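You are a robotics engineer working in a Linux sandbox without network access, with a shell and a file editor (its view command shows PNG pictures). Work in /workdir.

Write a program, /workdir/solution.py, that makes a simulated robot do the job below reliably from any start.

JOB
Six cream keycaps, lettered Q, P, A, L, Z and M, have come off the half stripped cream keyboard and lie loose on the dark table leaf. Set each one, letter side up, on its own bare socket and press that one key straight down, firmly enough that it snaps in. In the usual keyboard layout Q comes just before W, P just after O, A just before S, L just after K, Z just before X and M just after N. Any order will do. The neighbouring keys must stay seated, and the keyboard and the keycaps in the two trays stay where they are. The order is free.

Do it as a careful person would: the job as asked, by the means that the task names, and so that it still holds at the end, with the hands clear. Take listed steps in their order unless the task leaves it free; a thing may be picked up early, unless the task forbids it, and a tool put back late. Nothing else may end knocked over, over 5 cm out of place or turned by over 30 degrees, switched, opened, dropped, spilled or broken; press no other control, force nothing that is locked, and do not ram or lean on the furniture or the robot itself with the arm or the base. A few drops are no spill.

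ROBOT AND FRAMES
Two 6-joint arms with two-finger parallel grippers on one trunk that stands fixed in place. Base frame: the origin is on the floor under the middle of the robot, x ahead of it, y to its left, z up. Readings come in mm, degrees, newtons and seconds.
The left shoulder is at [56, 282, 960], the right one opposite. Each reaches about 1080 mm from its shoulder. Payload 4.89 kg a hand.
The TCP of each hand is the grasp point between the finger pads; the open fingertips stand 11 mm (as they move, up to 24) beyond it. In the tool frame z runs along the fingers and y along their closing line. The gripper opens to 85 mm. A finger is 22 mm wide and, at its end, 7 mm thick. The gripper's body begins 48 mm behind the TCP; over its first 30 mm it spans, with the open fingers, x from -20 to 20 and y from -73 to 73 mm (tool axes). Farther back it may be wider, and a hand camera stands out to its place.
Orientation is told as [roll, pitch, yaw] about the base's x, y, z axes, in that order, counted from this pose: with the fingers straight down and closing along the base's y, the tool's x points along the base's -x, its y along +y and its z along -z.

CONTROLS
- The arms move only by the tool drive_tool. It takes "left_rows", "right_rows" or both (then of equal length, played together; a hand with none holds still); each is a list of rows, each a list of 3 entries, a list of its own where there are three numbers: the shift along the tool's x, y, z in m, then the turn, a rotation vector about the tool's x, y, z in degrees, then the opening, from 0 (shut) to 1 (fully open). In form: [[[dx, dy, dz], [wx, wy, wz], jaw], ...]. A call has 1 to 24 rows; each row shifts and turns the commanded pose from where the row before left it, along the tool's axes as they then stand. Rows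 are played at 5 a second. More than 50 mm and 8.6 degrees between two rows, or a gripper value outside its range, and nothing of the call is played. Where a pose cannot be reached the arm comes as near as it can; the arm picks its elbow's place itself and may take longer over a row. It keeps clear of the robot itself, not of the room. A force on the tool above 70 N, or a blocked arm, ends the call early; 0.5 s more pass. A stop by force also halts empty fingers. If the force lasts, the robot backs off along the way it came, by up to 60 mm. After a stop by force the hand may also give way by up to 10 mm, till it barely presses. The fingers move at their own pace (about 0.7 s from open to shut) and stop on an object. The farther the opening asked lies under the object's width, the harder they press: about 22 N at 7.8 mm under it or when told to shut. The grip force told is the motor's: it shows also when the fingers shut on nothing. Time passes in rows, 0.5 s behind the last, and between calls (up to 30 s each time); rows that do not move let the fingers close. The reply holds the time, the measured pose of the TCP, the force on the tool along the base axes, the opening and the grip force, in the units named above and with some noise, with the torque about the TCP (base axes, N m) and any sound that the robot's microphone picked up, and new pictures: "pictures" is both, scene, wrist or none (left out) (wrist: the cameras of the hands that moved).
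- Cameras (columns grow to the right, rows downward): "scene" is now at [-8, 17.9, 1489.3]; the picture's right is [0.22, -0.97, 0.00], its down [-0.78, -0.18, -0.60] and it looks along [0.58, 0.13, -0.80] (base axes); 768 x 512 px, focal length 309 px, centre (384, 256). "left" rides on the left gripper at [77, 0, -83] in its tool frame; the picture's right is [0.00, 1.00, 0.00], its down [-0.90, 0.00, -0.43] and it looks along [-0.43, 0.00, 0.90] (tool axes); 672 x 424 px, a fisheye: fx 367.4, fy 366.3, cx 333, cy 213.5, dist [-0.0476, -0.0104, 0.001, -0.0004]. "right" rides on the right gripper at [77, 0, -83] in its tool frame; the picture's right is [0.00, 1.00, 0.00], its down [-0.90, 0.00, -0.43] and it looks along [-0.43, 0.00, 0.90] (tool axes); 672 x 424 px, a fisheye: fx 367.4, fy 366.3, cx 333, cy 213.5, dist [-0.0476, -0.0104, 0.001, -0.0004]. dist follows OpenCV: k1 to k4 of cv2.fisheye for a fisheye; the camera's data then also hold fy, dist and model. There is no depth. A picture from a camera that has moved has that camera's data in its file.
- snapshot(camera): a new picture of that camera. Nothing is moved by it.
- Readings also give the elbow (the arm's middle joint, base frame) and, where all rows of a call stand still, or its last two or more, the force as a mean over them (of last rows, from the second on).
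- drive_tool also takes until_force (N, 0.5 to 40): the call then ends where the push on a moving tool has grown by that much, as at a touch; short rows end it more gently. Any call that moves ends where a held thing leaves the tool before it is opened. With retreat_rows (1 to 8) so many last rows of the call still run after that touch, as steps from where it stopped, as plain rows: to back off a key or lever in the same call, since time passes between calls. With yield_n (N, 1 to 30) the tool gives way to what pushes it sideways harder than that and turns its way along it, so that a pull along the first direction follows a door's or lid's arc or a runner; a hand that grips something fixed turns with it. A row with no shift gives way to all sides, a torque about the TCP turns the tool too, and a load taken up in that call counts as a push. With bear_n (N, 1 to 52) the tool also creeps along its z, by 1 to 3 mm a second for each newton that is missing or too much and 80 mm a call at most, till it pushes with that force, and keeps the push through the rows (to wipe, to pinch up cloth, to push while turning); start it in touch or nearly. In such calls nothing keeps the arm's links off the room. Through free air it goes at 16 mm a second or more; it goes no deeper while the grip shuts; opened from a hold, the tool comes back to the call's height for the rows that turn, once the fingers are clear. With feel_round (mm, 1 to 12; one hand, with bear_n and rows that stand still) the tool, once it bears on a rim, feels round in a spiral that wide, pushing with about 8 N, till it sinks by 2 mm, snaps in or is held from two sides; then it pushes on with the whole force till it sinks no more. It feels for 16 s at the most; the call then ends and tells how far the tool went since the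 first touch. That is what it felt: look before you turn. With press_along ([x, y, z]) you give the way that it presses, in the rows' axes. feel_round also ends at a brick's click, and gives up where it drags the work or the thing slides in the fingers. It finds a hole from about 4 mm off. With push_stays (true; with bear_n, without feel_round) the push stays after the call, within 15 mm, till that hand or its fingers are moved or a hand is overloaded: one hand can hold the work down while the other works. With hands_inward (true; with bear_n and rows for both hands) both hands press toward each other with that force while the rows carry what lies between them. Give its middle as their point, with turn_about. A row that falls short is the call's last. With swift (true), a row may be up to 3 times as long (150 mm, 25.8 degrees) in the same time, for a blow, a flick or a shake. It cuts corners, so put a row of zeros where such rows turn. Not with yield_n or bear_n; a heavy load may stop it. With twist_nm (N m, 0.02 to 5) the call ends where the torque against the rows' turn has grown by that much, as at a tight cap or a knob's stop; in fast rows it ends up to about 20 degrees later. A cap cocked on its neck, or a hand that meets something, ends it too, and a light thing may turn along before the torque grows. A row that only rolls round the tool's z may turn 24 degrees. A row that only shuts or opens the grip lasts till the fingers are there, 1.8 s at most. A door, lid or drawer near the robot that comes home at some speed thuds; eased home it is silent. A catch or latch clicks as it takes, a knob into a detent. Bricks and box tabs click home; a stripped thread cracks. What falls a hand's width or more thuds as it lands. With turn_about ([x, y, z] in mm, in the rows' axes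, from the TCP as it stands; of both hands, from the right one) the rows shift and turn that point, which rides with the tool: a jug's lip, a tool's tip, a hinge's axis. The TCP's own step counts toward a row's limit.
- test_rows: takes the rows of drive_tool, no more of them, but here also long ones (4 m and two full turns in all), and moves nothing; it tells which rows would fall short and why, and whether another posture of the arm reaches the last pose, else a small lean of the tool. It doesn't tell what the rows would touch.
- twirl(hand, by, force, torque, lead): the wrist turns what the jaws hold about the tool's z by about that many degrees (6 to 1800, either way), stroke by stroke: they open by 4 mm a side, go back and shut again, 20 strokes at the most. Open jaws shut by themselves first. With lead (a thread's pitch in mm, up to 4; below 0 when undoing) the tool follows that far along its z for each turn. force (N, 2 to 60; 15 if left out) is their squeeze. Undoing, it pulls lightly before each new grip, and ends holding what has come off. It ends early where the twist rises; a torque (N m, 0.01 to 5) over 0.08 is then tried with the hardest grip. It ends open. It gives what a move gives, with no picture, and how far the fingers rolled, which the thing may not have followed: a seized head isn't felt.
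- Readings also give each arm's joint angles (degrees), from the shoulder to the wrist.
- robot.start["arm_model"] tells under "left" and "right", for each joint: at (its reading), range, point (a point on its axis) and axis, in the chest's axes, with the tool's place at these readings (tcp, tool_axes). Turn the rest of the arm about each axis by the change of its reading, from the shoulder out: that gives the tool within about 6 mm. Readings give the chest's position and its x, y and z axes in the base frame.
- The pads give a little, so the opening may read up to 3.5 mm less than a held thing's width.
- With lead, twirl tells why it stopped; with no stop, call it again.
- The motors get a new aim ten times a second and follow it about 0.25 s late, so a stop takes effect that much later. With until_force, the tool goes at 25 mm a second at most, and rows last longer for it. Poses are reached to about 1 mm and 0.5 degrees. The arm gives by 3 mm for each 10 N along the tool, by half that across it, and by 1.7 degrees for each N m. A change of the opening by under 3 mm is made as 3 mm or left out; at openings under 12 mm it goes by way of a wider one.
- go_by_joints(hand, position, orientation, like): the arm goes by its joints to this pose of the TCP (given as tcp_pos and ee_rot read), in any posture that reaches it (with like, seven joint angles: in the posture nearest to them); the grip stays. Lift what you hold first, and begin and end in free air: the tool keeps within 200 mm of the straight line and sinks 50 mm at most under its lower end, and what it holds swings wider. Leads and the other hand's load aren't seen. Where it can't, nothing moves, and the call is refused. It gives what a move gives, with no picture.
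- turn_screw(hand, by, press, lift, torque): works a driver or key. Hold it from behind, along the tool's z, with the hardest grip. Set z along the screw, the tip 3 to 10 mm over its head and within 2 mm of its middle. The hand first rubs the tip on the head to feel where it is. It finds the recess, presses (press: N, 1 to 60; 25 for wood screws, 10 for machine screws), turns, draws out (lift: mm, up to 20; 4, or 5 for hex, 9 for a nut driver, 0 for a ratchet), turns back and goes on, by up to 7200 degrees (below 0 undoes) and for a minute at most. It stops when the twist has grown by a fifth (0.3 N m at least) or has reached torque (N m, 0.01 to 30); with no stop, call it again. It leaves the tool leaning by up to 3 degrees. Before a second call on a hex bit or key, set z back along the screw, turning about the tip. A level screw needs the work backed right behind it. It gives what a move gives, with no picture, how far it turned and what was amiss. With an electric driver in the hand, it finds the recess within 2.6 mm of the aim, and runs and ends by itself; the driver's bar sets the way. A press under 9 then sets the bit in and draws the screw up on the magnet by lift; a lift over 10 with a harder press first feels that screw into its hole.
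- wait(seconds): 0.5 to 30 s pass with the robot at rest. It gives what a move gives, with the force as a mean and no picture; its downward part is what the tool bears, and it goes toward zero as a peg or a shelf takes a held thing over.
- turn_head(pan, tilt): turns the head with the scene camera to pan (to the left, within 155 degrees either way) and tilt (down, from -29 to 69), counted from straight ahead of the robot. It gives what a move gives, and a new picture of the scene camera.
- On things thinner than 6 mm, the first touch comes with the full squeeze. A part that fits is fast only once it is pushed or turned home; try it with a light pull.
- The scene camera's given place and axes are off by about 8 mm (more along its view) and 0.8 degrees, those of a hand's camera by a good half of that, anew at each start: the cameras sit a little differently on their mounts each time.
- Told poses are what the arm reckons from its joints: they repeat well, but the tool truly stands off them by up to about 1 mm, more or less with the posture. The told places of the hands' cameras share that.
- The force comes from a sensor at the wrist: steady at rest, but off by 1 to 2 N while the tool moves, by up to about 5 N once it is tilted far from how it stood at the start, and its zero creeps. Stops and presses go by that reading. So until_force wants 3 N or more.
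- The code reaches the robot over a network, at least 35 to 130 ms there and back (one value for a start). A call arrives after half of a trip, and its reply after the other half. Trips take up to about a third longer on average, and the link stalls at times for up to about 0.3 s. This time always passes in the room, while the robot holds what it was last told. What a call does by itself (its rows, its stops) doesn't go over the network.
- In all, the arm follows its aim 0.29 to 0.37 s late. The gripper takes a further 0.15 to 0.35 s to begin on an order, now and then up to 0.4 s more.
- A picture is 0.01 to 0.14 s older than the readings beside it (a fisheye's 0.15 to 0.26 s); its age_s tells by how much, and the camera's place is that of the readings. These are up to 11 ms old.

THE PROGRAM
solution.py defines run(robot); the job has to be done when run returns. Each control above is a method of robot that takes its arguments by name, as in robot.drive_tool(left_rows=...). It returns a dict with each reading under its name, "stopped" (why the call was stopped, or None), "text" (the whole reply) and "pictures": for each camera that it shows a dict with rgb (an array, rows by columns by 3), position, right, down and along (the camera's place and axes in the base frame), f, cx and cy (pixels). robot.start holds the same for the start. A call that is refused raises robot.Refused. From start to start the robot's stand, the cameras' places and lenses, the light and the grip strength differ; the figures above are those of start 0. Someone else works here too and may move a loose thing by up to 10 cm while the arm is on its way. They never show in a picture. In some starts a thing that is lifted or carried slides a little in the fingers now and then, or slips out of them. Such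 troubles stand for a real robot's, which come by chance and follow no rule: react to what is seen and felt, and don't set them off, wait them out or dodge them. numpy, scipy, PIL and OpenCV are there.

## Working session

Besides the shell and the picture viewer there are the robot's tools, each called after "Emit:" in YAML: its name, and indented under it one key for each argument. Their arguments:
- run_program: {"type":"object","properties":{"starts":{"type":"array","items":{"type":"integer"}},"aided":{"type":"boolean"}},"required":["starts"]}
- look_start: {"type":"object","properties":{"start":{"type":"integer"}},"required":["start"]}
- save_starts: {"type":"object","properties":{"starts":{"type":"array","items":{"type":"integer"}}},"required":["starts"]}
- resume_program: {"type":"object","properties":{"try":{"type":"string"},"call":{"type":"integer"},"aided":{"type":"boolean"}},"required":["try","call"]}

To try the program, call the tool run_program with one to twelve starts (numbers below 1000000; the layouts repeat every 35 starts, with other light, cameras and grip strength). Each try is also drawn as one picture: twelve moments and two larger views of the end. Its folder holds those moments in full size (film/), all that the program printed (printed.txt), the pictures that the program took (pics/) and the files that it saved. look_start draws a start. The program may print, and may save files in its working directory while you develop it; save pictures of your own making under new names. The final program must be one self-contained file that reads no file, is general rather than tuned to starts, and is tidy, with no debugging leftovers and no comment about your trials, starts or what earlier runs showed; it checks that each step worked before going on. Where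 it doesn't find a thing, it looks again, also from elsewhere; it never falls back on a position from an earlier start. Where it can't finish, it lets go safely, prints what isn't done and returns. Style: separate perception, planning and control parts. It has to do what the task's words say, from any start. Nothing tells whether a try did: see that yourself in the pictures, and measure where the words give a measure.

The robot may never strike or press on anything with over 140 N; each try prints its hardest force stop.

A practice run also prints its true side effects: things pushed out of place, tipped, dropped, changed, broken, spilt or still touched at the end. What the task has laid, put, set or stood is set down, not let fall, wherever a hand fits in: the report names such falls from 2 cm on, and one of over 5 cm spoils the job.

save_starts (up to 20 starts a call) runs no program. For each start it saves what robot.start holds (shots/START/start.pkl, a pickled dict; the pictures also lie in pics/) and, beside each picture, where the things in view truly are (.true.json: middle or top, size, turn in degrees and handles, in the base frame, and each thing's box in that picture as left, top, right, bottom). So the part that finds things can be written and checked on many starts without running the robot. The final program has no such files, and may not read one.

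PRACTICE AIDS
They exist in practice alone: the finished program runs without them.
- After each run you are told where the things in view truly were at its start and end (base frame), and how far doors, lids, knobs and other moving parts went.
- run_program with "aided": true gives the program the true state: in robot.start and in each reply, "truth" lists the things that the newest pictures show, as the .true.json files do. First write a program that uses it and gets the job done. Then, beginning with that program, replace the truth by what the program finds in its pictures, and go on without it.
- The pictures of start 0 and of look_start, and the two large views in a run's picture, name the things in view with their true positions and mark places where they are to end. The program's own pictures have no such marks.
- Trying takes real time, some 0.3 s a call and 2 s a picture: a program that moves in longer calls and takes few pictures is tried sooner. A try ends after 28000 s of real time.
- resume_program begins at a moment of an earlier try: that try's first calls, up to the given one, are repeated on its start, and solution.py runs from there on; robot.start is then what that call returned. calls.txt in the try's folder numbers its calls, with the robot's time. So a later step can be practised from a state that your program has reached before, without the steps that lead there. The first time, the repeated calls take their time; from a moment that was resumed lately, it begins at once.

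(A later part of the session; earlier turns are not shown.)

```bash
cd /workdir; ls -R runs/003_start0 | head -80; cat runs/003_start0/calls.txt
```

```text
runs/003_start0:
calls.txt
film
film.png
log.pkl
pics
printed.txt
solution.py

runs/003_start0/film:
00_0s.png
01_6s.png
02_6s.png
03_11s.png
04_18s.png
05_18s.png
06_25s.png
07_25s.png
08_26s.png
09_28s.png
10_28s.png
11_28s.png

runs/003_start0/pics:
000_left.json
000_left.png
000_right.json
000_right.png
000_scene.json
000_scene.png
001_left.json
001_left.png
002_left.json
002_left.png
003_left.json
003_left.png
005_left.json
005_left.png
006_left.json
006_left.png
007_left.json
007_left.png
009_left.json
009_left.png
010_left.json
010_left.png
011_left.json
011_left.png
012_left.json
012_left.png
014_right.json
014_right.png
015_right.json
015_right.png
016_right.json
016_right.png
018_right.json
018_right.png
018_scene.json
018_scene.png
019_right.json
019_right.png
019_scene.json
019_scene.png
1 2.6 s drive_tool
2 4.3 s drive_tool
3 5.8 s drive_tool
4 7.8 s drive_tool
5 9.4 s drive_tool
6 10.9 s drive_tool
7 12.5 s drive_tool
8 13.7 s drive_tool
9 15.6 s drive_tool
10 18.2 s drive_tool
11 20.8 s drive_tool
12 22.5 s drive_tool
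13 24.7 s drive_tool
14 26.0 s drive_tool
15 27.6 s drive_tool
```

View /workdir/runs/003_start0/film.png

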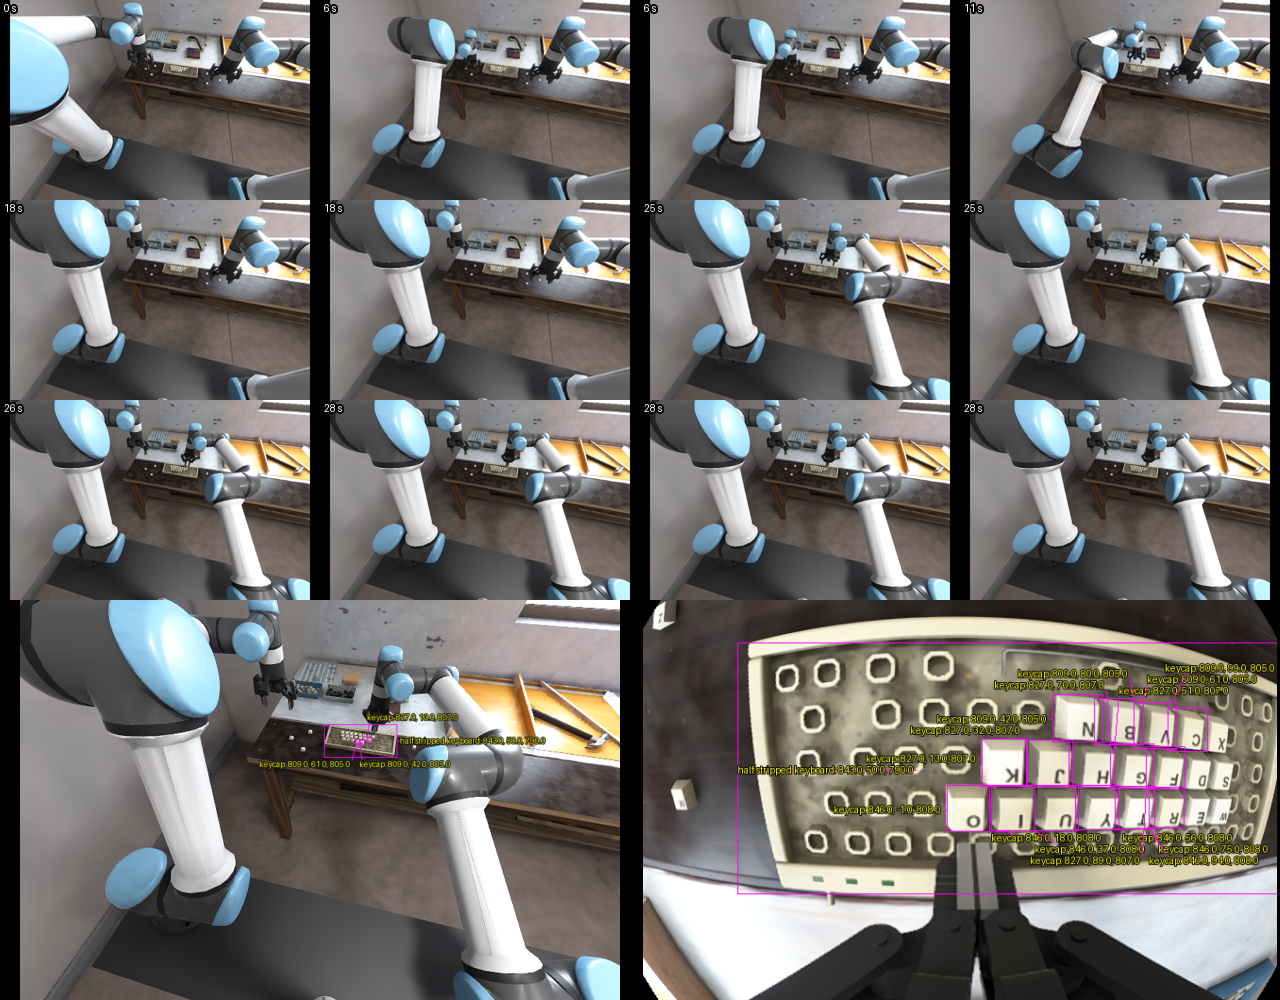

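```bash
cd /workdir; cat > dev/mont.py <<'E'
import sys,cv2,numpy as np
out=sys.argv[1]; cols=int(sys.argv[2]); fs=sys.argv[3:]
ims=[]
for f in fs:
    im=cv2.imread(f)
    if 'scene' not in f and im.shape[:2]==(424,672): im=im[::-1,::-1].copy()
    im=cv2.resize(im,(672,424))
    cv2.putText(im,f.split('/')[-1],(5,15),0,0.5,(0,255,255),1)
    ims.append(im)
while len(ims)%cols: ims.append(np.zeros_like(ims[0]))
cv2.imwrite(out,np.vstack([np.hstack(ims[i:i+cols]) for i in range(0,len(ims),cols)]))
E
P=runs/003_start0/pics; python3 dev/mont.py dev/m.png 2 $P/00[1-7]_left.png; python3 dev/mont.py dev/m2.png 2 $P/009_left.png $P/011_left.png $P/01[4-8]_right.png
```

```text
(no output)
```

View /workdir/dev/m.png

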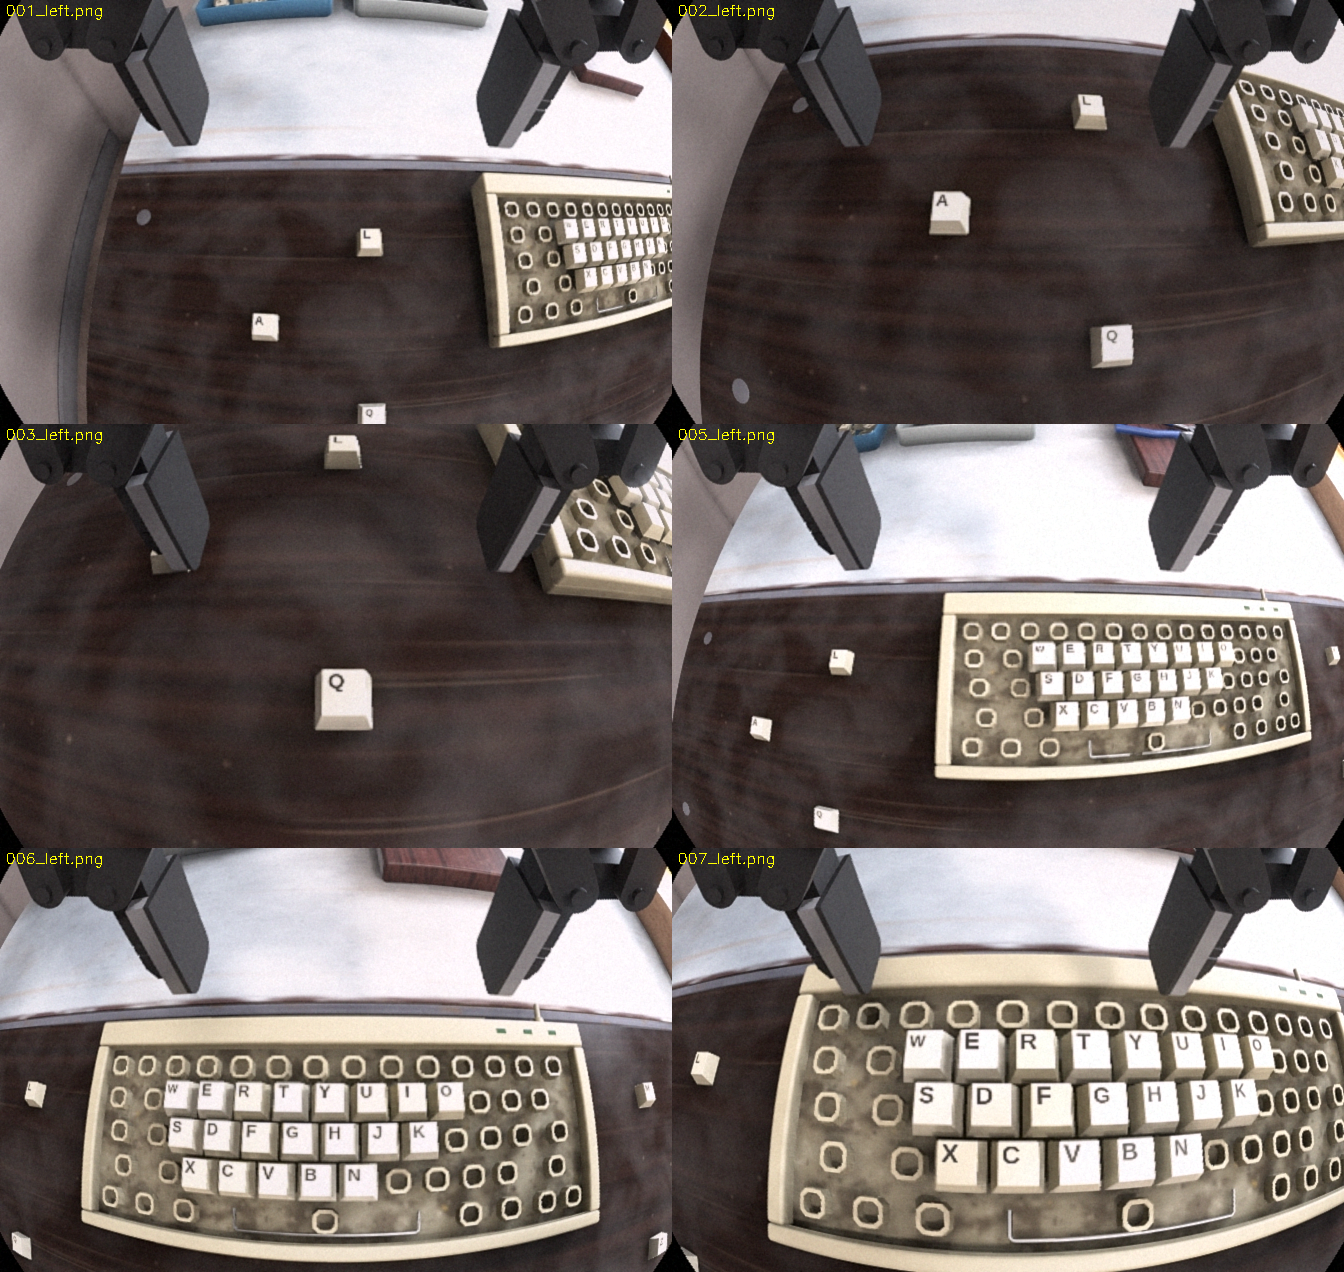

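View /workdir/dev/m2.png

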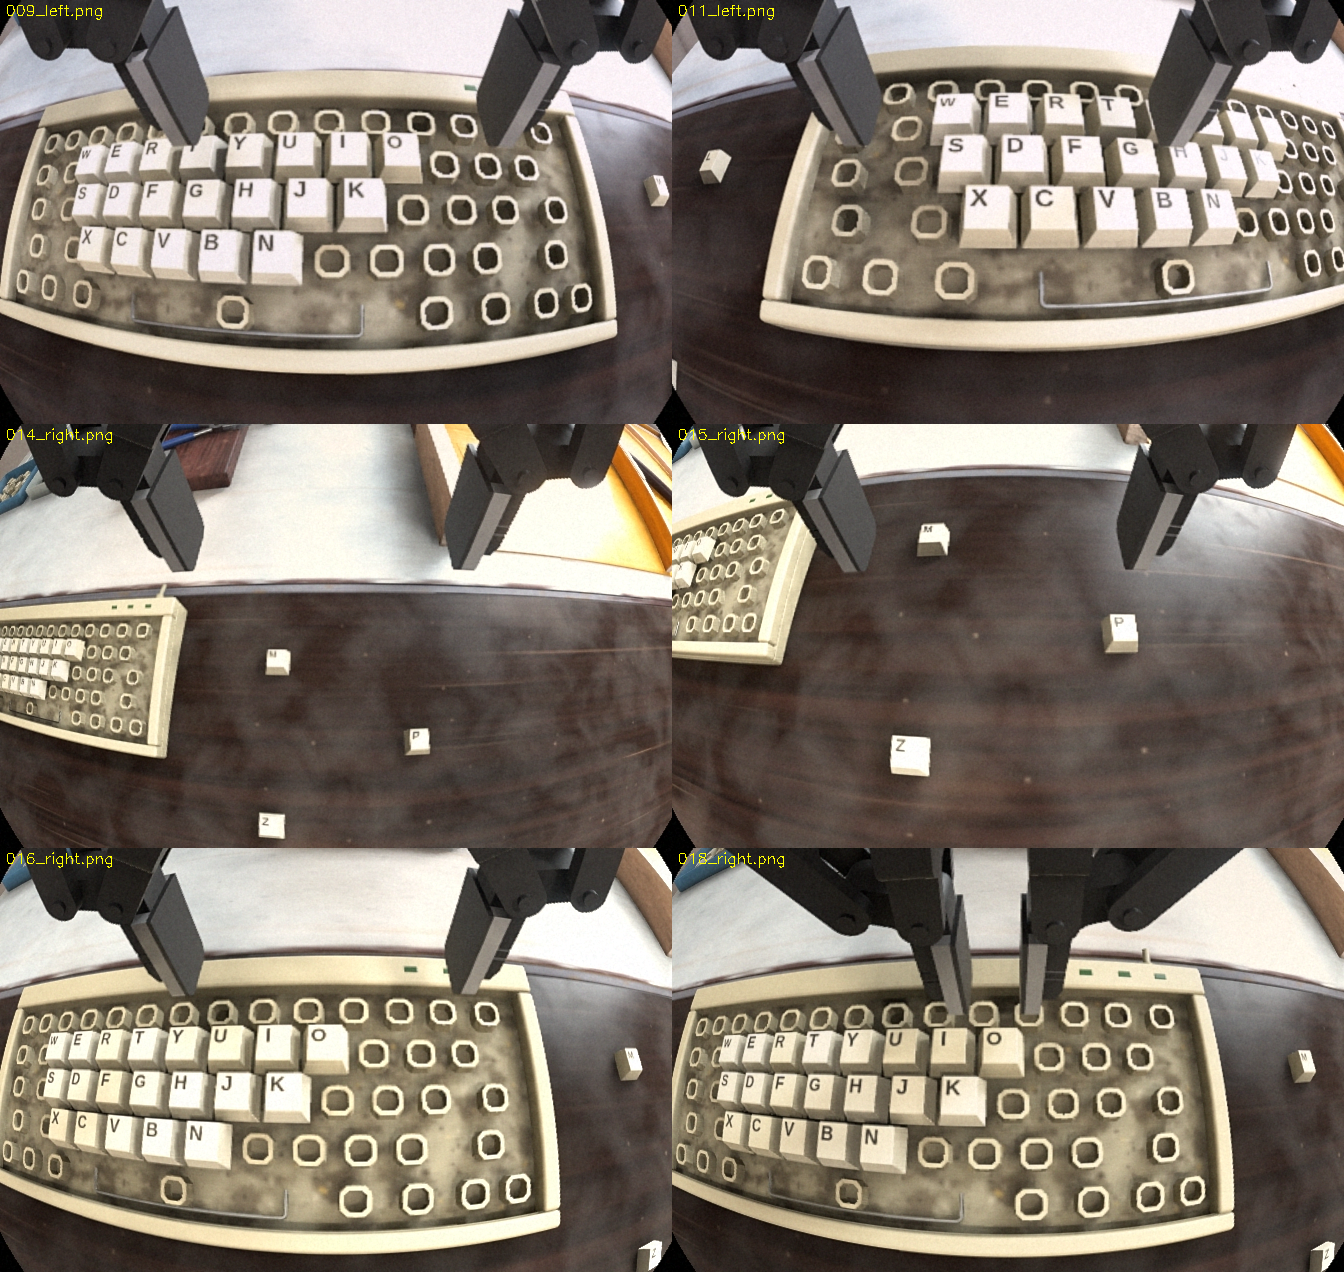

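```bash
cd /workdir; python3 -c "
import cv2,numpy as np
P='runs/003_start0/pics/'
def c(f,x0,y0,w,h,s):
    im=cv2.imread(P+f)[::-1,::-1]
    return cv2.resize(im[y0:y0+h,x0:x0+w],None,fx=s,fy=s,interpolation=cv2.INTER_CUBIC)
a=c('009_left.png',230,100,260,200,3)
b=c('011_left.png',130,70,260,240,3)[:600]
d=c('003_left.png',280,225,130,100,6)
e=c('019_right.png',210,0,260,200,3)
cv2.imwrite('dev/m.png',np.vstack([np.hstack([a,b]),np.hstack([d,e])]))
"
python3 -c "
import pickle
l=pickle.load(open('/workdir/runs/003_start0/log.pkl','rb'))
print(l[-1]['text']); print(l[-1].keys()); print(l[-1]['truth'][:3]); print(l[7]['text'])
"
```

```text
time: 27.6
left_tcp_pos: [701.2, 349.0, 1000.8]
left_ee_rot: [0.2, 0.1, 0.0]
left_contact_force: [-0.3, -0.3, 0.9]
left_mean force: [-0.49, -0.34, 0.61]
left_moment: [0.05, -0.05, 0.0]
left_opening: 85.1
left_finger_force: 0.1
left_joint angles: [-5.6, 21.5, 0.0, 85.1, 106.6, 90.2, -5.6]
left_elbow: [216.0, 428.0, 1355.0]
right_tcp_pos: [859.7, 0.4, 850.5]
right_ee_rot: [0.0, 0.0, 0.0]
right_contact_force: [-0.4, -0.4, -0.1]
right_mean force: [-0.28, -0.38, -0.04]
right_moment: [0.08, -0.03, -0.01]
right_opening: 0.0
right_finger_force: 16.2
right_joint angles: [19.2, 70.9, 0.0, 20.1, 91.0, 90.0, 19.2]
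right_elbow: [436.9, -280.9, 1099.2]
right joints allow a turn about the tool's z of: [150.0, -190.0]
chest position: [0.1, 0.0, 960.0]
chest axes: [[1.0, 0.0, 0.0], [0.0, 1.0, 0.0], [0.0, 0.0, 1.0]]
head pan, tilt: [13.0, 53.3]
dict_keys(['stopped', 'text', 'time', 'left_tcp_pos', 'left_ee_rot', 'left_contact_force', 'left_mean force', 'left_moment', 'left_opening', 'left_finger_force', 'left_joint angles', 'left_elbow', 'right_tcp_pos', 'right_ee_rot', 'right_contact_force', 'right_mean force', 'right_moment', 'right_opening', 'right_finger_force', 'right_joint angles', 'right_elbow', "right joints allow a turn about the tool's z of", 'chest position', 'chest axes', 'head pan, tilt', 'truth', 'pictures'])
[{'name': 'half stripped keyboard', 'centre': [843.0, 50.0, 790.0], 'size': [296.0, 143.0, 29.0], 'yaw': -90.0, 'tilt': 5, 'foot_top_z': [769.0, 811.0]}, {'name': 'keycap', 'centre': [846.0, -1.0, 808.0], 'size': [18.0, 18.0, 10.0], 'yaw': -90.0, 'tilt': 5, 'foot_top_z': [803.0, 814.0]}, {'name': 'keycap', 'centre': [846.0, 18.0, 808.0], 'size': [18.0, 18.0, 10.0], 'yaw': -90.0, 'tilt': 5, 'foot_top_z': [803.0, 814.0]}]
time: 13.7
left_tcp_pos: [852.3, 29.9, 855.8]
left_ee_rot: [-0.2, 7.5, -0.1]
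left_contact_force: [-0.8, -0.1, 0.3]
left_moment: [0.04, -0.12, -0.01]
left_opening: 85.1
left_finger_force: 0.1
left_joint angles: [16.8, 76.3, 0.0, 6.8, 75.9, 87.7, 16.6]
left_elbow: [453.0, 294.0, 1061.1]
left hand out of reach, approached as far as the arm can: row 2 (row 2: joint 3 at its end (1 is at the shoulder); short by 10.0 mm and 5.0 degrees)
right_tcp_pos: [528.8, -184.6, 1012.0]
right_ee_rot: [0.0, 0.0, 0.0]
right_contact_force: [-0.7, 0.0, 0.1]
right_moment: [0.01, -0.08, 0.01]
right_opening: 85.1
right_finger_force: 0.0
right_joint angles: [11.9, 5.0, 0.0, 104.2, 109.3, 90.0, 11.8]
right_elbow: [95.1, -405.0, 1383.0]
left joints allow a turn about the tool's z of: [190.0, -150.0]
chest position: [0.0, 0.0, 960.0]
chest axes: [[1.0, 0.0, 0.0002], [0.0, 1.0, 0.0], [-0.0002, 0.0, 1.0]]
head pan, tilt: [13.0, 53.3]
```

View /workdir/dev/m.png

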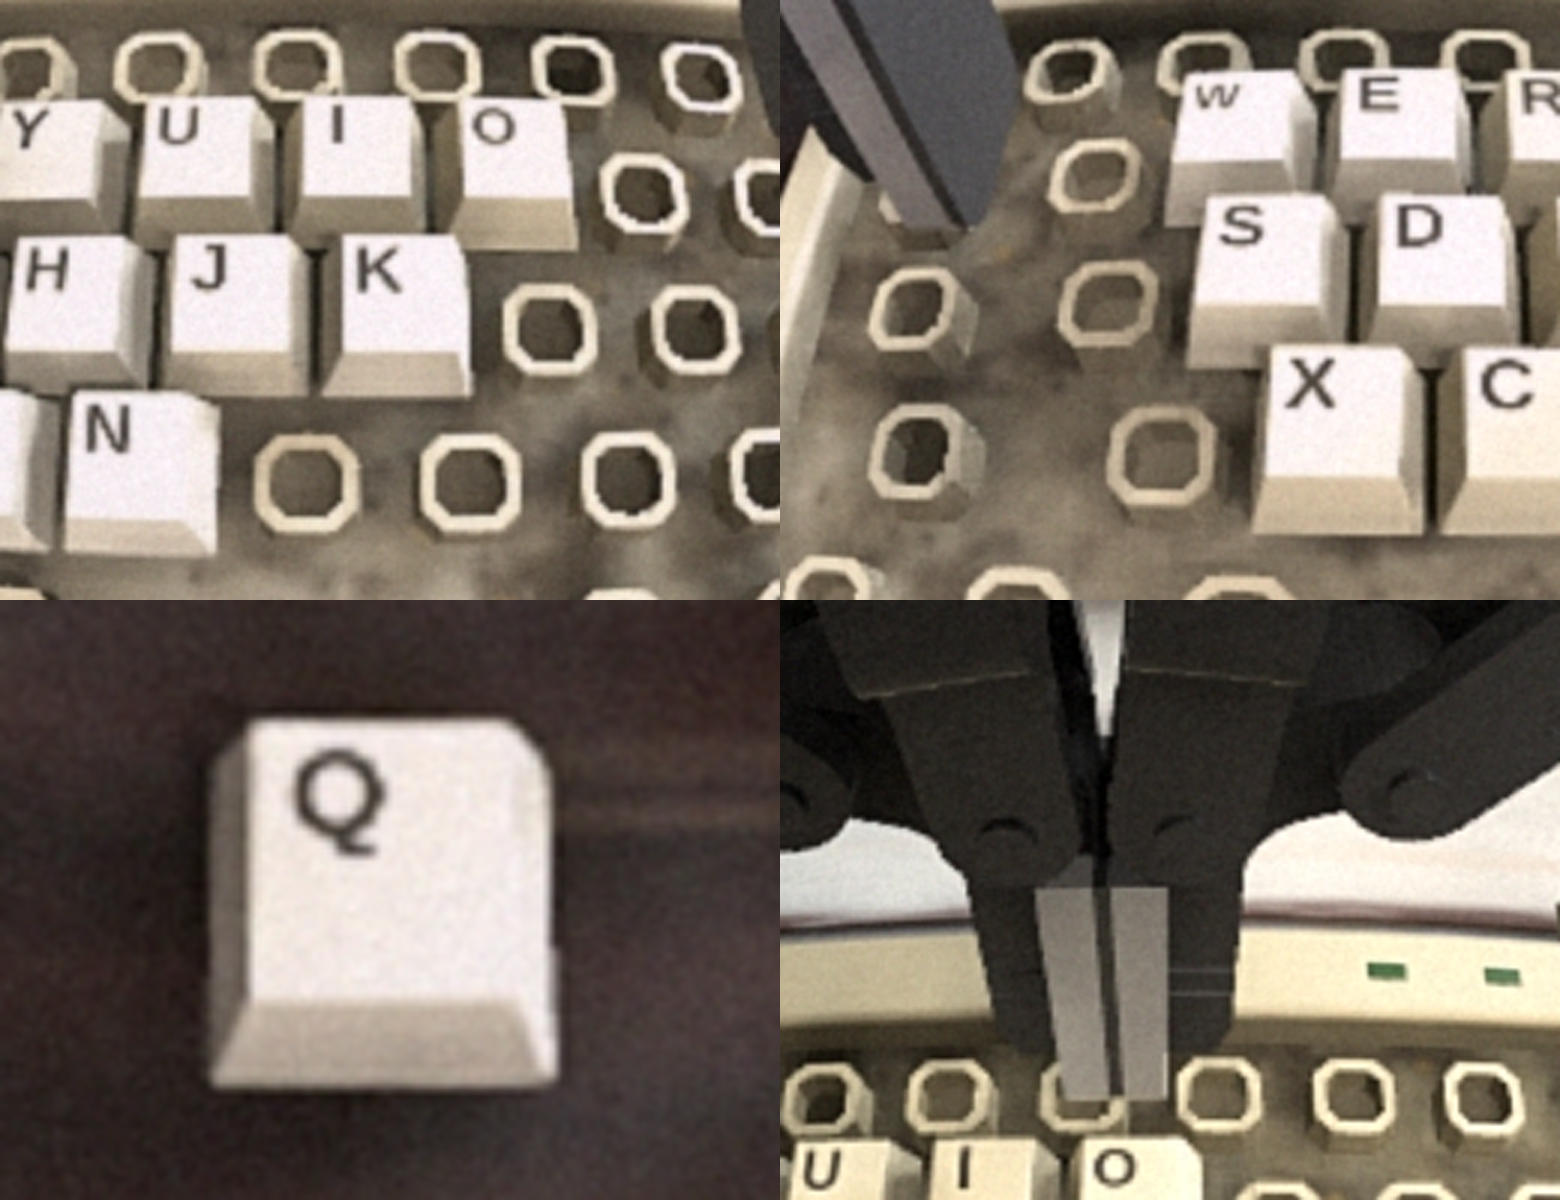

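Emit:
look_start:
  start: 1

```text
time: 0.0
left_tcp_pos: [511.0, 231.8, 1075.3]
left_ee_rot: [0.0, 0.0, 0.1]
left_contact_force: [0.0, 0.0, 0.0]
left_moment: [0.0, 0.0, 0.0]
left_opening: 85.2
left_finger_force: 0.0
left_joint angles: [6.7, -2.2, 0.0, 102.1, 100.0, 90.0, 6.8]
left_elbow: [43.0, 415.0, 1384.9]
right_tcp_pos: [522.2, -203.6, 1071.9]
right_ee_rot: [0.0, 0.0, 0.0]
right_contact_force: [0.0, 0.0, 0.0]
right_moment: [0.0, 0.0, 0.0]
right_opening: 85.2
right_finger_force: 0.0
right_joint angles: [9.8, 0.9, 0.0, 99.5, 100.5, 90.0, 9.8]
right_elbow: [65.1, -412.0, 1385.1]
chest position: [0.1, -0.2, 959.9]
chest axes: [[1.0, -0.0002, 0.0], [0.0002, 1.0, 0.0], [0.0, 0.0, 1.0]]
head pan, tilt: [3.9, 41.7]
pictures: runs/004_start1/pics/000_scene.png, runs/004_start1/pics/000_right.png, runs/004_start1/pics/000_left.png
```

```bash
cd /workdir; cat > dev/geo.py <<'E'
import numpy as np, cv2, pickle
from scipy.spatial.transform import Rotation as Rot
R0=np.diag([-1.,1,-1])
def rot(rpy): return Rot.from_euler('xyz',rpy,degrees=True).as_matrix()@R0
def orth(M):
    u,_,v=np.linalg.svd(M);return u@v
class Cam:
    def __init__(s,pic,corr=None):
        s.rgb=pic['rgb'];s.p=np.array(pic['position'],float);s.R=orth(np.column_stack([pic['right'],pic['down'],pic['along']]))
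        s.f=np.array([pic['f'],pic.get('fy',pic['f'])]);s.c=np.array([pic['cx'],pic['cy']],float);s.k=pic.get('dist')
        s.pic=pic
        if corr is not None:
            s.p=s.p+s.R@corr[:3]; s.R=s.R@Rot.from_rotvec(corr[3:6]).as_matrix()
    def proj(s,P):
        q=(np.asarray(P,float)-s.p)@s.R
        if s.k is None: return q[...,:2]/q[...,2:]*s.f+s.c
        r=np.hypot(q[...,0],q[...,1])+1e-12;t=np.arctan2(r,q[...,2]);t2=t*t;k=s.k
        d=t*(1+t2*(k[0]+t2*(k[1]+t2*(k[2]+t2*k[3]))))
        return q[...,:2]*(d/r)[...,None]*s.f+s.c
    def ray(s,uv):
        m=(np.asarray(uv,float)-s.c)/s.f
        if s.k is None: v=np.concatenate([m,np.ones_like(m[...,:1])],-1)
        else:
            d=np.linalg.norm(m,axis=-1)+1e-12;t=d.copy();k=s.k
            for i in range(20):
                t2=t*t;t=d/(1+t2*(k[0]+t2*(k[1]+t2*(k[2]+t2*k[3]))))
            v=np.concatenate([m*(np.sin(t)/d)[...,None],np.cos(t)[...,None]],-1)
        v=v@s.R.T
        return v/np.linalg.norm(v,axis=-1,keepdims=True)
    def rect(s,o,ex,ey,xr,yr,res):
        xs=np.arange(xr[0],xr[1],res);ys=np.arange(yr[0],yr[1],res)
        P=o+xs[None,:,None]*ex+ys[:,None,None]*ey
        uv=s.proj(P).astype(np.float32)
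        return cv2.remap(s.rgb,uv[...,0],uv[...,1],cv2.INTER_CUBIC)
E
cat > dev/t1.py <<'E'
import sys;sys.path.insert(0,'dev')
from geo import *
l=pickle.load(open('runs/003_start0/log.pkl','rb'))
a=np.radians(5)
ex=np.array([0,-1.,0]);ey=-np.array([np.cos(a),0,np.sin(a)])
o=np.array([827,50,801.])
ims=[]
for i,h in [(4,'left'),(6,'left'),(12,'right')]:
    c=Cam(l[i]['pictures'][h]);ims.append(c.rect(o,ex,ey,(-160,160),(-90,60),.25))
    R=rot(l[i][h+'_ee_rot']);print(R.T@(c.p-l[i][h+'_tcp_pos']),R.T@c.R)
cv2.imwrite('dev/m.png',np.vstack(ims)[...,::-1])
for r in l:
    for h,p in r['pictures'].items():
        if h!='scene':
            c=Cam(p);R=rot(r[h+'_ee_rot']);print(h,(R.T@(c.p-r[h+'_tcp_pos'])).round(2),Rot.from_matrix(R.T@c.R).as_euler('xyz',degrees=True).round(2))
for s in range(25):
    st=pickle.load(open(f'shots/{s}/start.pkl','rb'))
    for h in ['left','right']:
        p=st['pictures'][h];c=Cam(p);R=rot(st[h+'_ee_rot']);print(s,h,(R.T@(c.p-st[h+'_tcp_pos'])).round(2),Rot.from_matrix(R.T@c.R).as_euler('xyz',degrees=True).round(2),c.f,c.c,c.k,p['rgb'].shape)
    print(st['pictures']['scene']['f'],st['pictures']['scene']['rgb'].shape)
E
python3 dev/t1.py | head -70
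```

```text
[ 76.60058146   0.26630724 -82.6       ] [[ 2.05003222e-03 -9.03167223e-01 -4.29284014e-01]
 [ 9.99997880e-01  1.76886957e-03  1.05394760e-03]
 [-1.92543499e-04 -4.29285265e-01  9.03168934e-01]]
[ 76.7   0.2 -82.8] [[ 4.21325108e-04 -9.03168902e-01 -4.29285170e-01]
 [ 9.99999888e-01  2.87700292e-04  3.76167440e-04]
 [-2.16237266e-04 -4.29285280e-01  9.03168922e-01]]
[ 77.3  -0.6 -83.1] [[ 1.29923825e-03 -9.03398786e-01 -4.28799424e-01]
 [ 9.99999155e-01  1.18720841e-03  5.28719270e-04]
 [ 3.14299366e-05 -4.28799748e-01  9.03399565e-01]]
left [ 76.9   0.2 -82.5] [-2.542e+01 -1.000e-02  8.998e+01]
left [ 76.9   0.3 -82.5] [-2.545e+01  1.000e-02  8.996e+01]
left [ 76.7   0.2 -82.7] [-2.544e+01  1.000e-02  8.996e+01]
left [ 76.8   0.1 -82.5] [-2.544e+01 -1.000e-02  8.996e+01]
left [ 76.6    0.27 -82.6 ] [-2.542e+01  1.000e-02  8.988e+01]
left [ 76.9   0.2 -82.5] [-2.545e+01 -2.000e-02  8.996e+01]
left [ 76.7   0.2 -82.8] [-2.542e+01  1.000e-02  8.998e+01]
left [ 76.75   0.2  -82.69] [-2.546e+01  3.000e-02  8.994e+01]
left [ 7.659e+01 -1.000e-02 -8.269e+01] [-2.539e+01 -1.000e-02  8.991e+01]
left [ 76.84   0.19 -82.77] [-2.543e+01 -4.000e-02  8.991e+01]
right [ 77.5  -0.4 -83.2] [-2.540e+01  1.000e-02  8.996e+01]
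right [ 77.5  -0.7 -82.9] [-2.540e+01  2.000e-02  8.994e+01]
right [ 77.3  -0.6 -83.1] [-25.39  -0.    89.93]
right [ 77.2  -0.7 -82.9] [-2.542e+01  2.000e-02  8.993e+01]
right [ 77.4  -0.8 -83.2] [-2.542e+01  3.000e-02  8.994e+01]
0 left [ 77.   -0.2 -82.8] [-2.544e+01  1.000e-02  8.997e+01] [367.4 366.3] [333.  213.5] [-0.0476 -0.0104  0.001  -0.0004] (424, 672, 3)
0 right [ 77.4  -0.6 -83.1] [-2.542e+01  4.000e-02  8.994e+01] [367.4 366.3] [333.  213.5] [-0.0476 -0.0104  0.001  -0.0004] (424, 672, 3)
309.0 (512, 768, 3)
1 left [ 7.66e+01  3.00e-02 -8.24e+01] [-25.57   0.1   89.93] [367.4 366.3] [333.  213.5] [-0.0476 -0.0104  0.001  -0.0004] (424, 672, 3)
1 right [ 77.8  -0.9 -82.9] [-25.54   0.14  89.96] [367.4 366.3] [333.  213.5] [-0.0476 -0.0104  0.001  -0.0004] (424, 672, 3)
391.0 (512, 768, 3)
2 left [ 76.4  -0.3 -82.6] [-2.537e+01 -4.000e-02  9.006e+01] [367.4 366.3] [333.  213.5] [-0.0476 -0.0104  0.001  -0.0004] (424, 672, 3)
2 right [ 77.9   0.3 -83. ] [-2.539e+01 -1.000e-02  9.003e+01] [367.4 366.3] [333.  213.5] [-0.0476 -0.0104  0.001  -0.0004] (424, 672, 3)
369.7 (512, 768, 3)
3 left [ 76.8   -0.14 -82.5 ] [-2.558e+01  6.000e-02  8.998e+01] [367.4 366.3] [333.  213.5] [-0.0476 -0.0104  0.001  -0.0004] (424, 672, 3)
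3 right [ 76.46  -0.8  -83.13] [-2.553e+01  6.000e-02  8.998e+01] [367.4 366.3] [333.  213.5] [-0.0476 -0.0104  0.001  -0.0004] (424, 672, 3)
295.0 (512, 768, 3)
4 left [ 76.9  -0.2 -82.5] [-2.550e+01  2.000e-02  8.998e+01] [367.4 366.3] [333.  213.5] [-0.0476 -0.0104  0.001  -0.0004] (424, 672, 3)
4 right [ 77.2   -1.05 -83.1 ] [-2.545e+01  4.000e-02  8.999e+01] [367.4 366.3] [333.  213.5] [-0.0476 -0.0104  0.001  -0.0004] (424, 672, 3)
341.9 (512, 768, 3)
5 left [ 76.8   0.1 -82.6] [-2.55e+01 -1.00e-02  9.00e+01] [367.4 366.3] [333.  213.5] [-0.0476 -0.0104  0.001  -0.0004] (424, 672, 3)
5 right [ 77.1  -0.9 -82.8] [-2.549e+01 -6.000e-02  9.001e+01] [367.4 366.3] [333.  213.5] [-0.0476 -0.0104  0.001  -0.0004] (424, 672, 3)
351.1 (512, 768, 3)
6 left [ 76.76   0.   -82.43] [-2.545e+01 -4.000e-02  9.002e+01] [367.4 366.3] [333.  213.5] [-0.0476 -0.0104  0.001  -0.0004] (424, 672, 3)
6 right [ 77.1  -0.9 -83. ] [-2.548e+01 -5.000e-02  9.000e+01] [367.4 366.3] [333.  213.5] [-0.0476 -0.0104  0.001  -0.0004] (424, 672, 3)
322.4 (512, 768, 3)
7 left [ 76.8    0.12 -82.6 ] [-2.550e+01 -1.000e-02  8.993e+01] [367.4 366.3] [333.  213.5] [-0.0476 -0.0104  0.001  -0.0004] (424, 672, 3)
7 right [ 76.8  -1.  -83. ] [-2.555e+01 -3.000e-02  8.993e+01] [367.4 366.3] [333.  213.5] [-0.0476 -0.0104  0.001  -0.0004] (424, 672, 3)
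339.3 (512, 768, 3)
8 left [ 77.   -0.4 -82.5] [-2.542e+01  1.000e-02  9.006e+01] [367.4 366.3] [333.  213.5] [-0.0476 -0.0104  0.001  -0.0004] (424, 672, 3)
8 right [ 77.7   0.7 -83.2] [-2.546e+01  1.000e-02  9.007e+01] [367.4 366.3] [333.  213.5] [-0.0476 -0.0104  0.001  -0.0004] (424, 672, 3)
348.1 (512, 768, 3)
9 left [ 76.9  -0.1 -82.8] [-2.553e+01 -4.000e-02  9.002e+01] [367.4 366.3] [333.  213.5] [-0.0476 -0.0104  0.001  -0.0004] (424, 672, 3)
9 right [ 75.2  -0.9 -80.1] [-2.554e+01 -3.000e-02  9.003e+01] [367.4 366.3] [333.  213.5] [-0.0476 -0.0104  0.001  -0.0004] (424, 672, 3)
287.2 (512, 768, 3)
10 left [ 76.8   0.1 -82.2] [-25.53  -0.1   89.92] [367.4 366.3] [333.  213.5] [-0.0476 -0.0104  0.001  -0.0004] (424, 672, 3)
10 right [ 76.6  -1.  -83. ] [-25.44  -0.12  89.99] [367.4 366.3] [333.  213.5] [-0.0476 -0.0104  0.001  -0.0004] (424, 672, 3)
315.2 (512, 768, 3)
11 left [ 7.69e+01  7.00e-02 -8.23e+01] [-2.561e+01  3.000e-02  8.997e+01] [367.4 366.3] [333.  213.5] [-0.0476 -0.0104  0.001  -0.0004] (424, 672, 3)
11 right [ 75.9   0.1 -82.9] [-2.561e+01  7.000e-02  9.002e+01] [367.4 366.3] [333.  213.5] [-0.0476 -0.0104  0.001  -0.0004] (424, 672, 3)
384.0 (512, 768, 3)
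12 left [ 76.86   0.   -82.43] [-25.5    0.    90.03] [367.4 366.3] [333.  213.5] [-0.0476 -0.0104  0.001  -0.0004] (424, 672, 3)
12 right [ 76.1   0.6 -83. ] [-2.554e+01  1.000e-02  9.007e+01] [367.4 366.3] [333.  213.5] [-0.0476 -0.0104  0.001  -0.0004] (424, 672, 3)
379.2 (512, 768, 3)
13 left [ 76.9  -0.3 -82.6] [-2.556e+01 -4.000e-02  8.998e+01] [367.4 366.3] [333.  213.5] [-0.0476 -0.0104  0.001  -0.0004] (424, 672, 3)
13 right [ 76.3   0.8 -83.1] [-2.555e+01  3.000e-02  9.001e+01] [367.4 366.3] [333.  213.5] [-0.0476 -0.0104  0.001  -0.0004] (424, 672, 3)
297.4 (512, 768, 3)
14 left [ 76.8   0.1 -82.8] [-25.53   0.    90.08] [367.4 366.3] [333.  213.5] [-0.0476 -0.0104  0.001  -0.0004] (424, 672, 3)
14 right [ 77.6   -0.44 -82.8 ] [-2.552e+01  2.000e-02  9.009e+01] [367.4 366.3] [333.  213.5] [-0.0476 -0.0104  0.001  -0.0004] (424, 672, 3)
333.6 (512, 768, 3)
15 left [ 7.714e+01 -3.000e-02 -8.227e+01] [-2.553e+01 -1.000e-02  8.995e+01] [367.4 366.3] [333.  213.5] [-0.0476 -0.0104  0.001  -0.0004] (424, 672, 3)Exception ignored on flushing sys.stdout:
BrokenPipeError: [Errno 32] Broken pipe
```

View /workdir/dev/m.png

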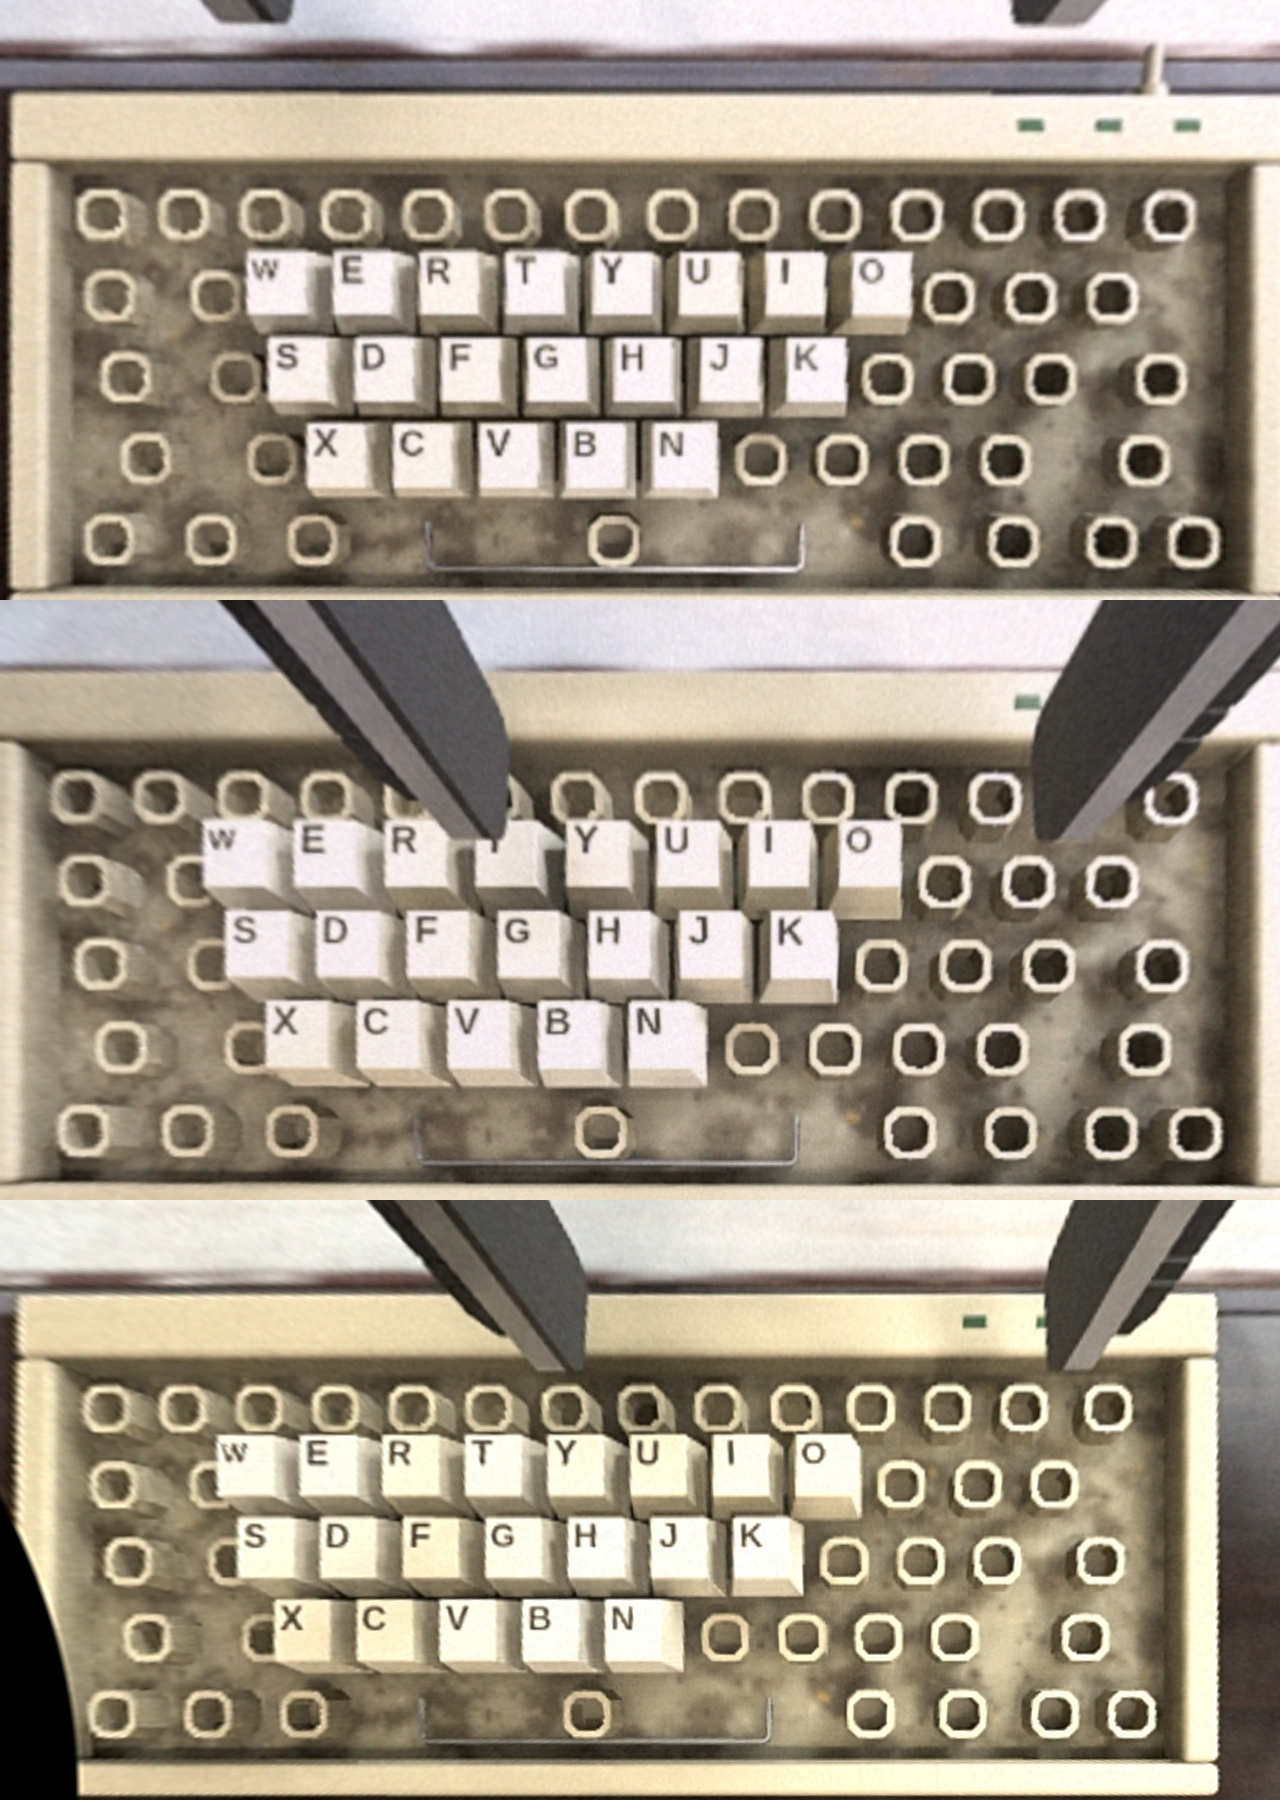

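```bash
cd /workdir; cat > dev/exp_head.py <<'E'
import numpy as np, pickle
from scipy.spatial.transform import Rotation as Rot
R0=np.diag([-1.,1,-1])
np.set_printoptions(suppress=True,precision=2)
def rot(rpy): return Rot.from_euler('xyz',rpy,degrees=True).as_matrix()@R0
LOG=[]
class H:
    def __init__(s,robot,side):
        s.r=robot;s.side=side;s.last=robot.start;s.jaw=1.0
    def pose(s): return np.array(s.last[s.side+'_tcp_pos']),rot(s.last[s.side+'_ee_rot'])
    def show(s,tag):
        l=s.last;h=s.side
        extra=[x for x in l['text'].split('\n') if ':' not in x or not any(x.startswith(k) for k in ('time','left_','right_','chest','head','left joints','right joints'))]
        print(tag,'->',l[h+'_tcp_pos'],l[h+'_ee_rot'],'F',l.get(h+'_mean force',l[h+'_contact_force']),'M',l[h+'_moment'],'op',l[h+'_opening'],l[h+'_finger_force'],l['stopped'],l['time'],extra)
        LOG.append((tag,h,l))
    def rows(s,rows,tag='rows',**kw):
        s.last=s.r.drive_tool(**{s.side+'_rows':rows},**kw);s.show(tag);return s.last
    def rel(s,d,n=1,still=2,tag=None,**kw):
        return s.rows([[[x/1000/n for x in d],[0,0,0],s.jaw]]*n+[[[0,0,0],[0,0,0],s.jaw]]*still,tag or f'rel{d}',**kw)
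    def go(s,p,R,jaw=None,step=40,still=2,**kw):
        if jaw is not None: s.jaw=jaw
        p0,Ra=s.pose(); p=np.array(p,float)
        w=Rot.from_matrix(Ra.T@R).as_rotvec()
        n=int(max(1,np.ceil(np.linalg.norm(p-p0)/step),np.ceil(np.degrees(np.linalg.norm(w))/8)))
        rows=[];Rc=Ra
        for i in range(n):
            rows.append([list(Rc.T@(p-p0)/n/1000),list(np.degrees(w/n)),s.jaw]);Rc=Rc@Rot.from_rotvec(w/n).as_matrix()
        rows+=[[[0,0,0],[0,0,0],s.jaw]]*still
        return s.rows(rows,f'go{p}',**kw)
    def wait(s,t):
        s.last=s.r.wait(seconds=t);s.show('wait')
E
cat dev/exp_head.py - > solution.py <<'E'
def run(robot):
    L=H(robot,'left');Rr=H(robot,'right')
    ky=[t for t in robot.start['truth'] if 'keyboard' in t['name']][0]['centre'][1]
    for h,sg in ((L,1),(Rr,-1)):
        for p,rpy in [([850,ky,900],[0,0,0]),([840,ky,860],[0,-20,0]),([830,ky+60*sg,870],[0,0,45*sg]),([830,ky,870],[0,0,-45*sg]),([820,ky,870],[-20*sg,-5,0]),([820,ky+60*sg,870],[20*sg,-5,0]),([820,ky+60*sg,860],[0,0,80*sg]),([830,ky+50*sg,850],[0,-5,0])]:
            h.go(p,rot(rpy),pictures='wrist')
        h.go([720,ky+330*sg,900],rot([0,0,0]))
    L.wait(0.5);L.wait(1)
    for d in ([.3,0,0],[.3,0,0],[.3,0,0],[-.3,0,0],[-.3,0,0],[-.3,0,0],[0,.3,0],[0,.3,0],[0,.3,0],[0,-.3,0],[0,-.3,0],[0,-.3,0],[0,0,0],[0,0,0],[0,0,1],[0,0,-1]):
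        L.rel(d)
    for jaw in (0,0.18,0.3):
        L.go([720,ky+330,815],rot([0,0,0]),jaw=jaw,still=5,pictures='wrist')
        L.rel([0,0,20],n=20,still=0,until_force=4)
        L.wait(0.5)
        L.rel([0,0,0])
        L.rel([0,0,1])
        L.rel([0,0,1])
        L.rel([0,0,-10])
    pickle.dump(LOG,open('log.pkl','wb'))
E
```

```text
(no output)
```

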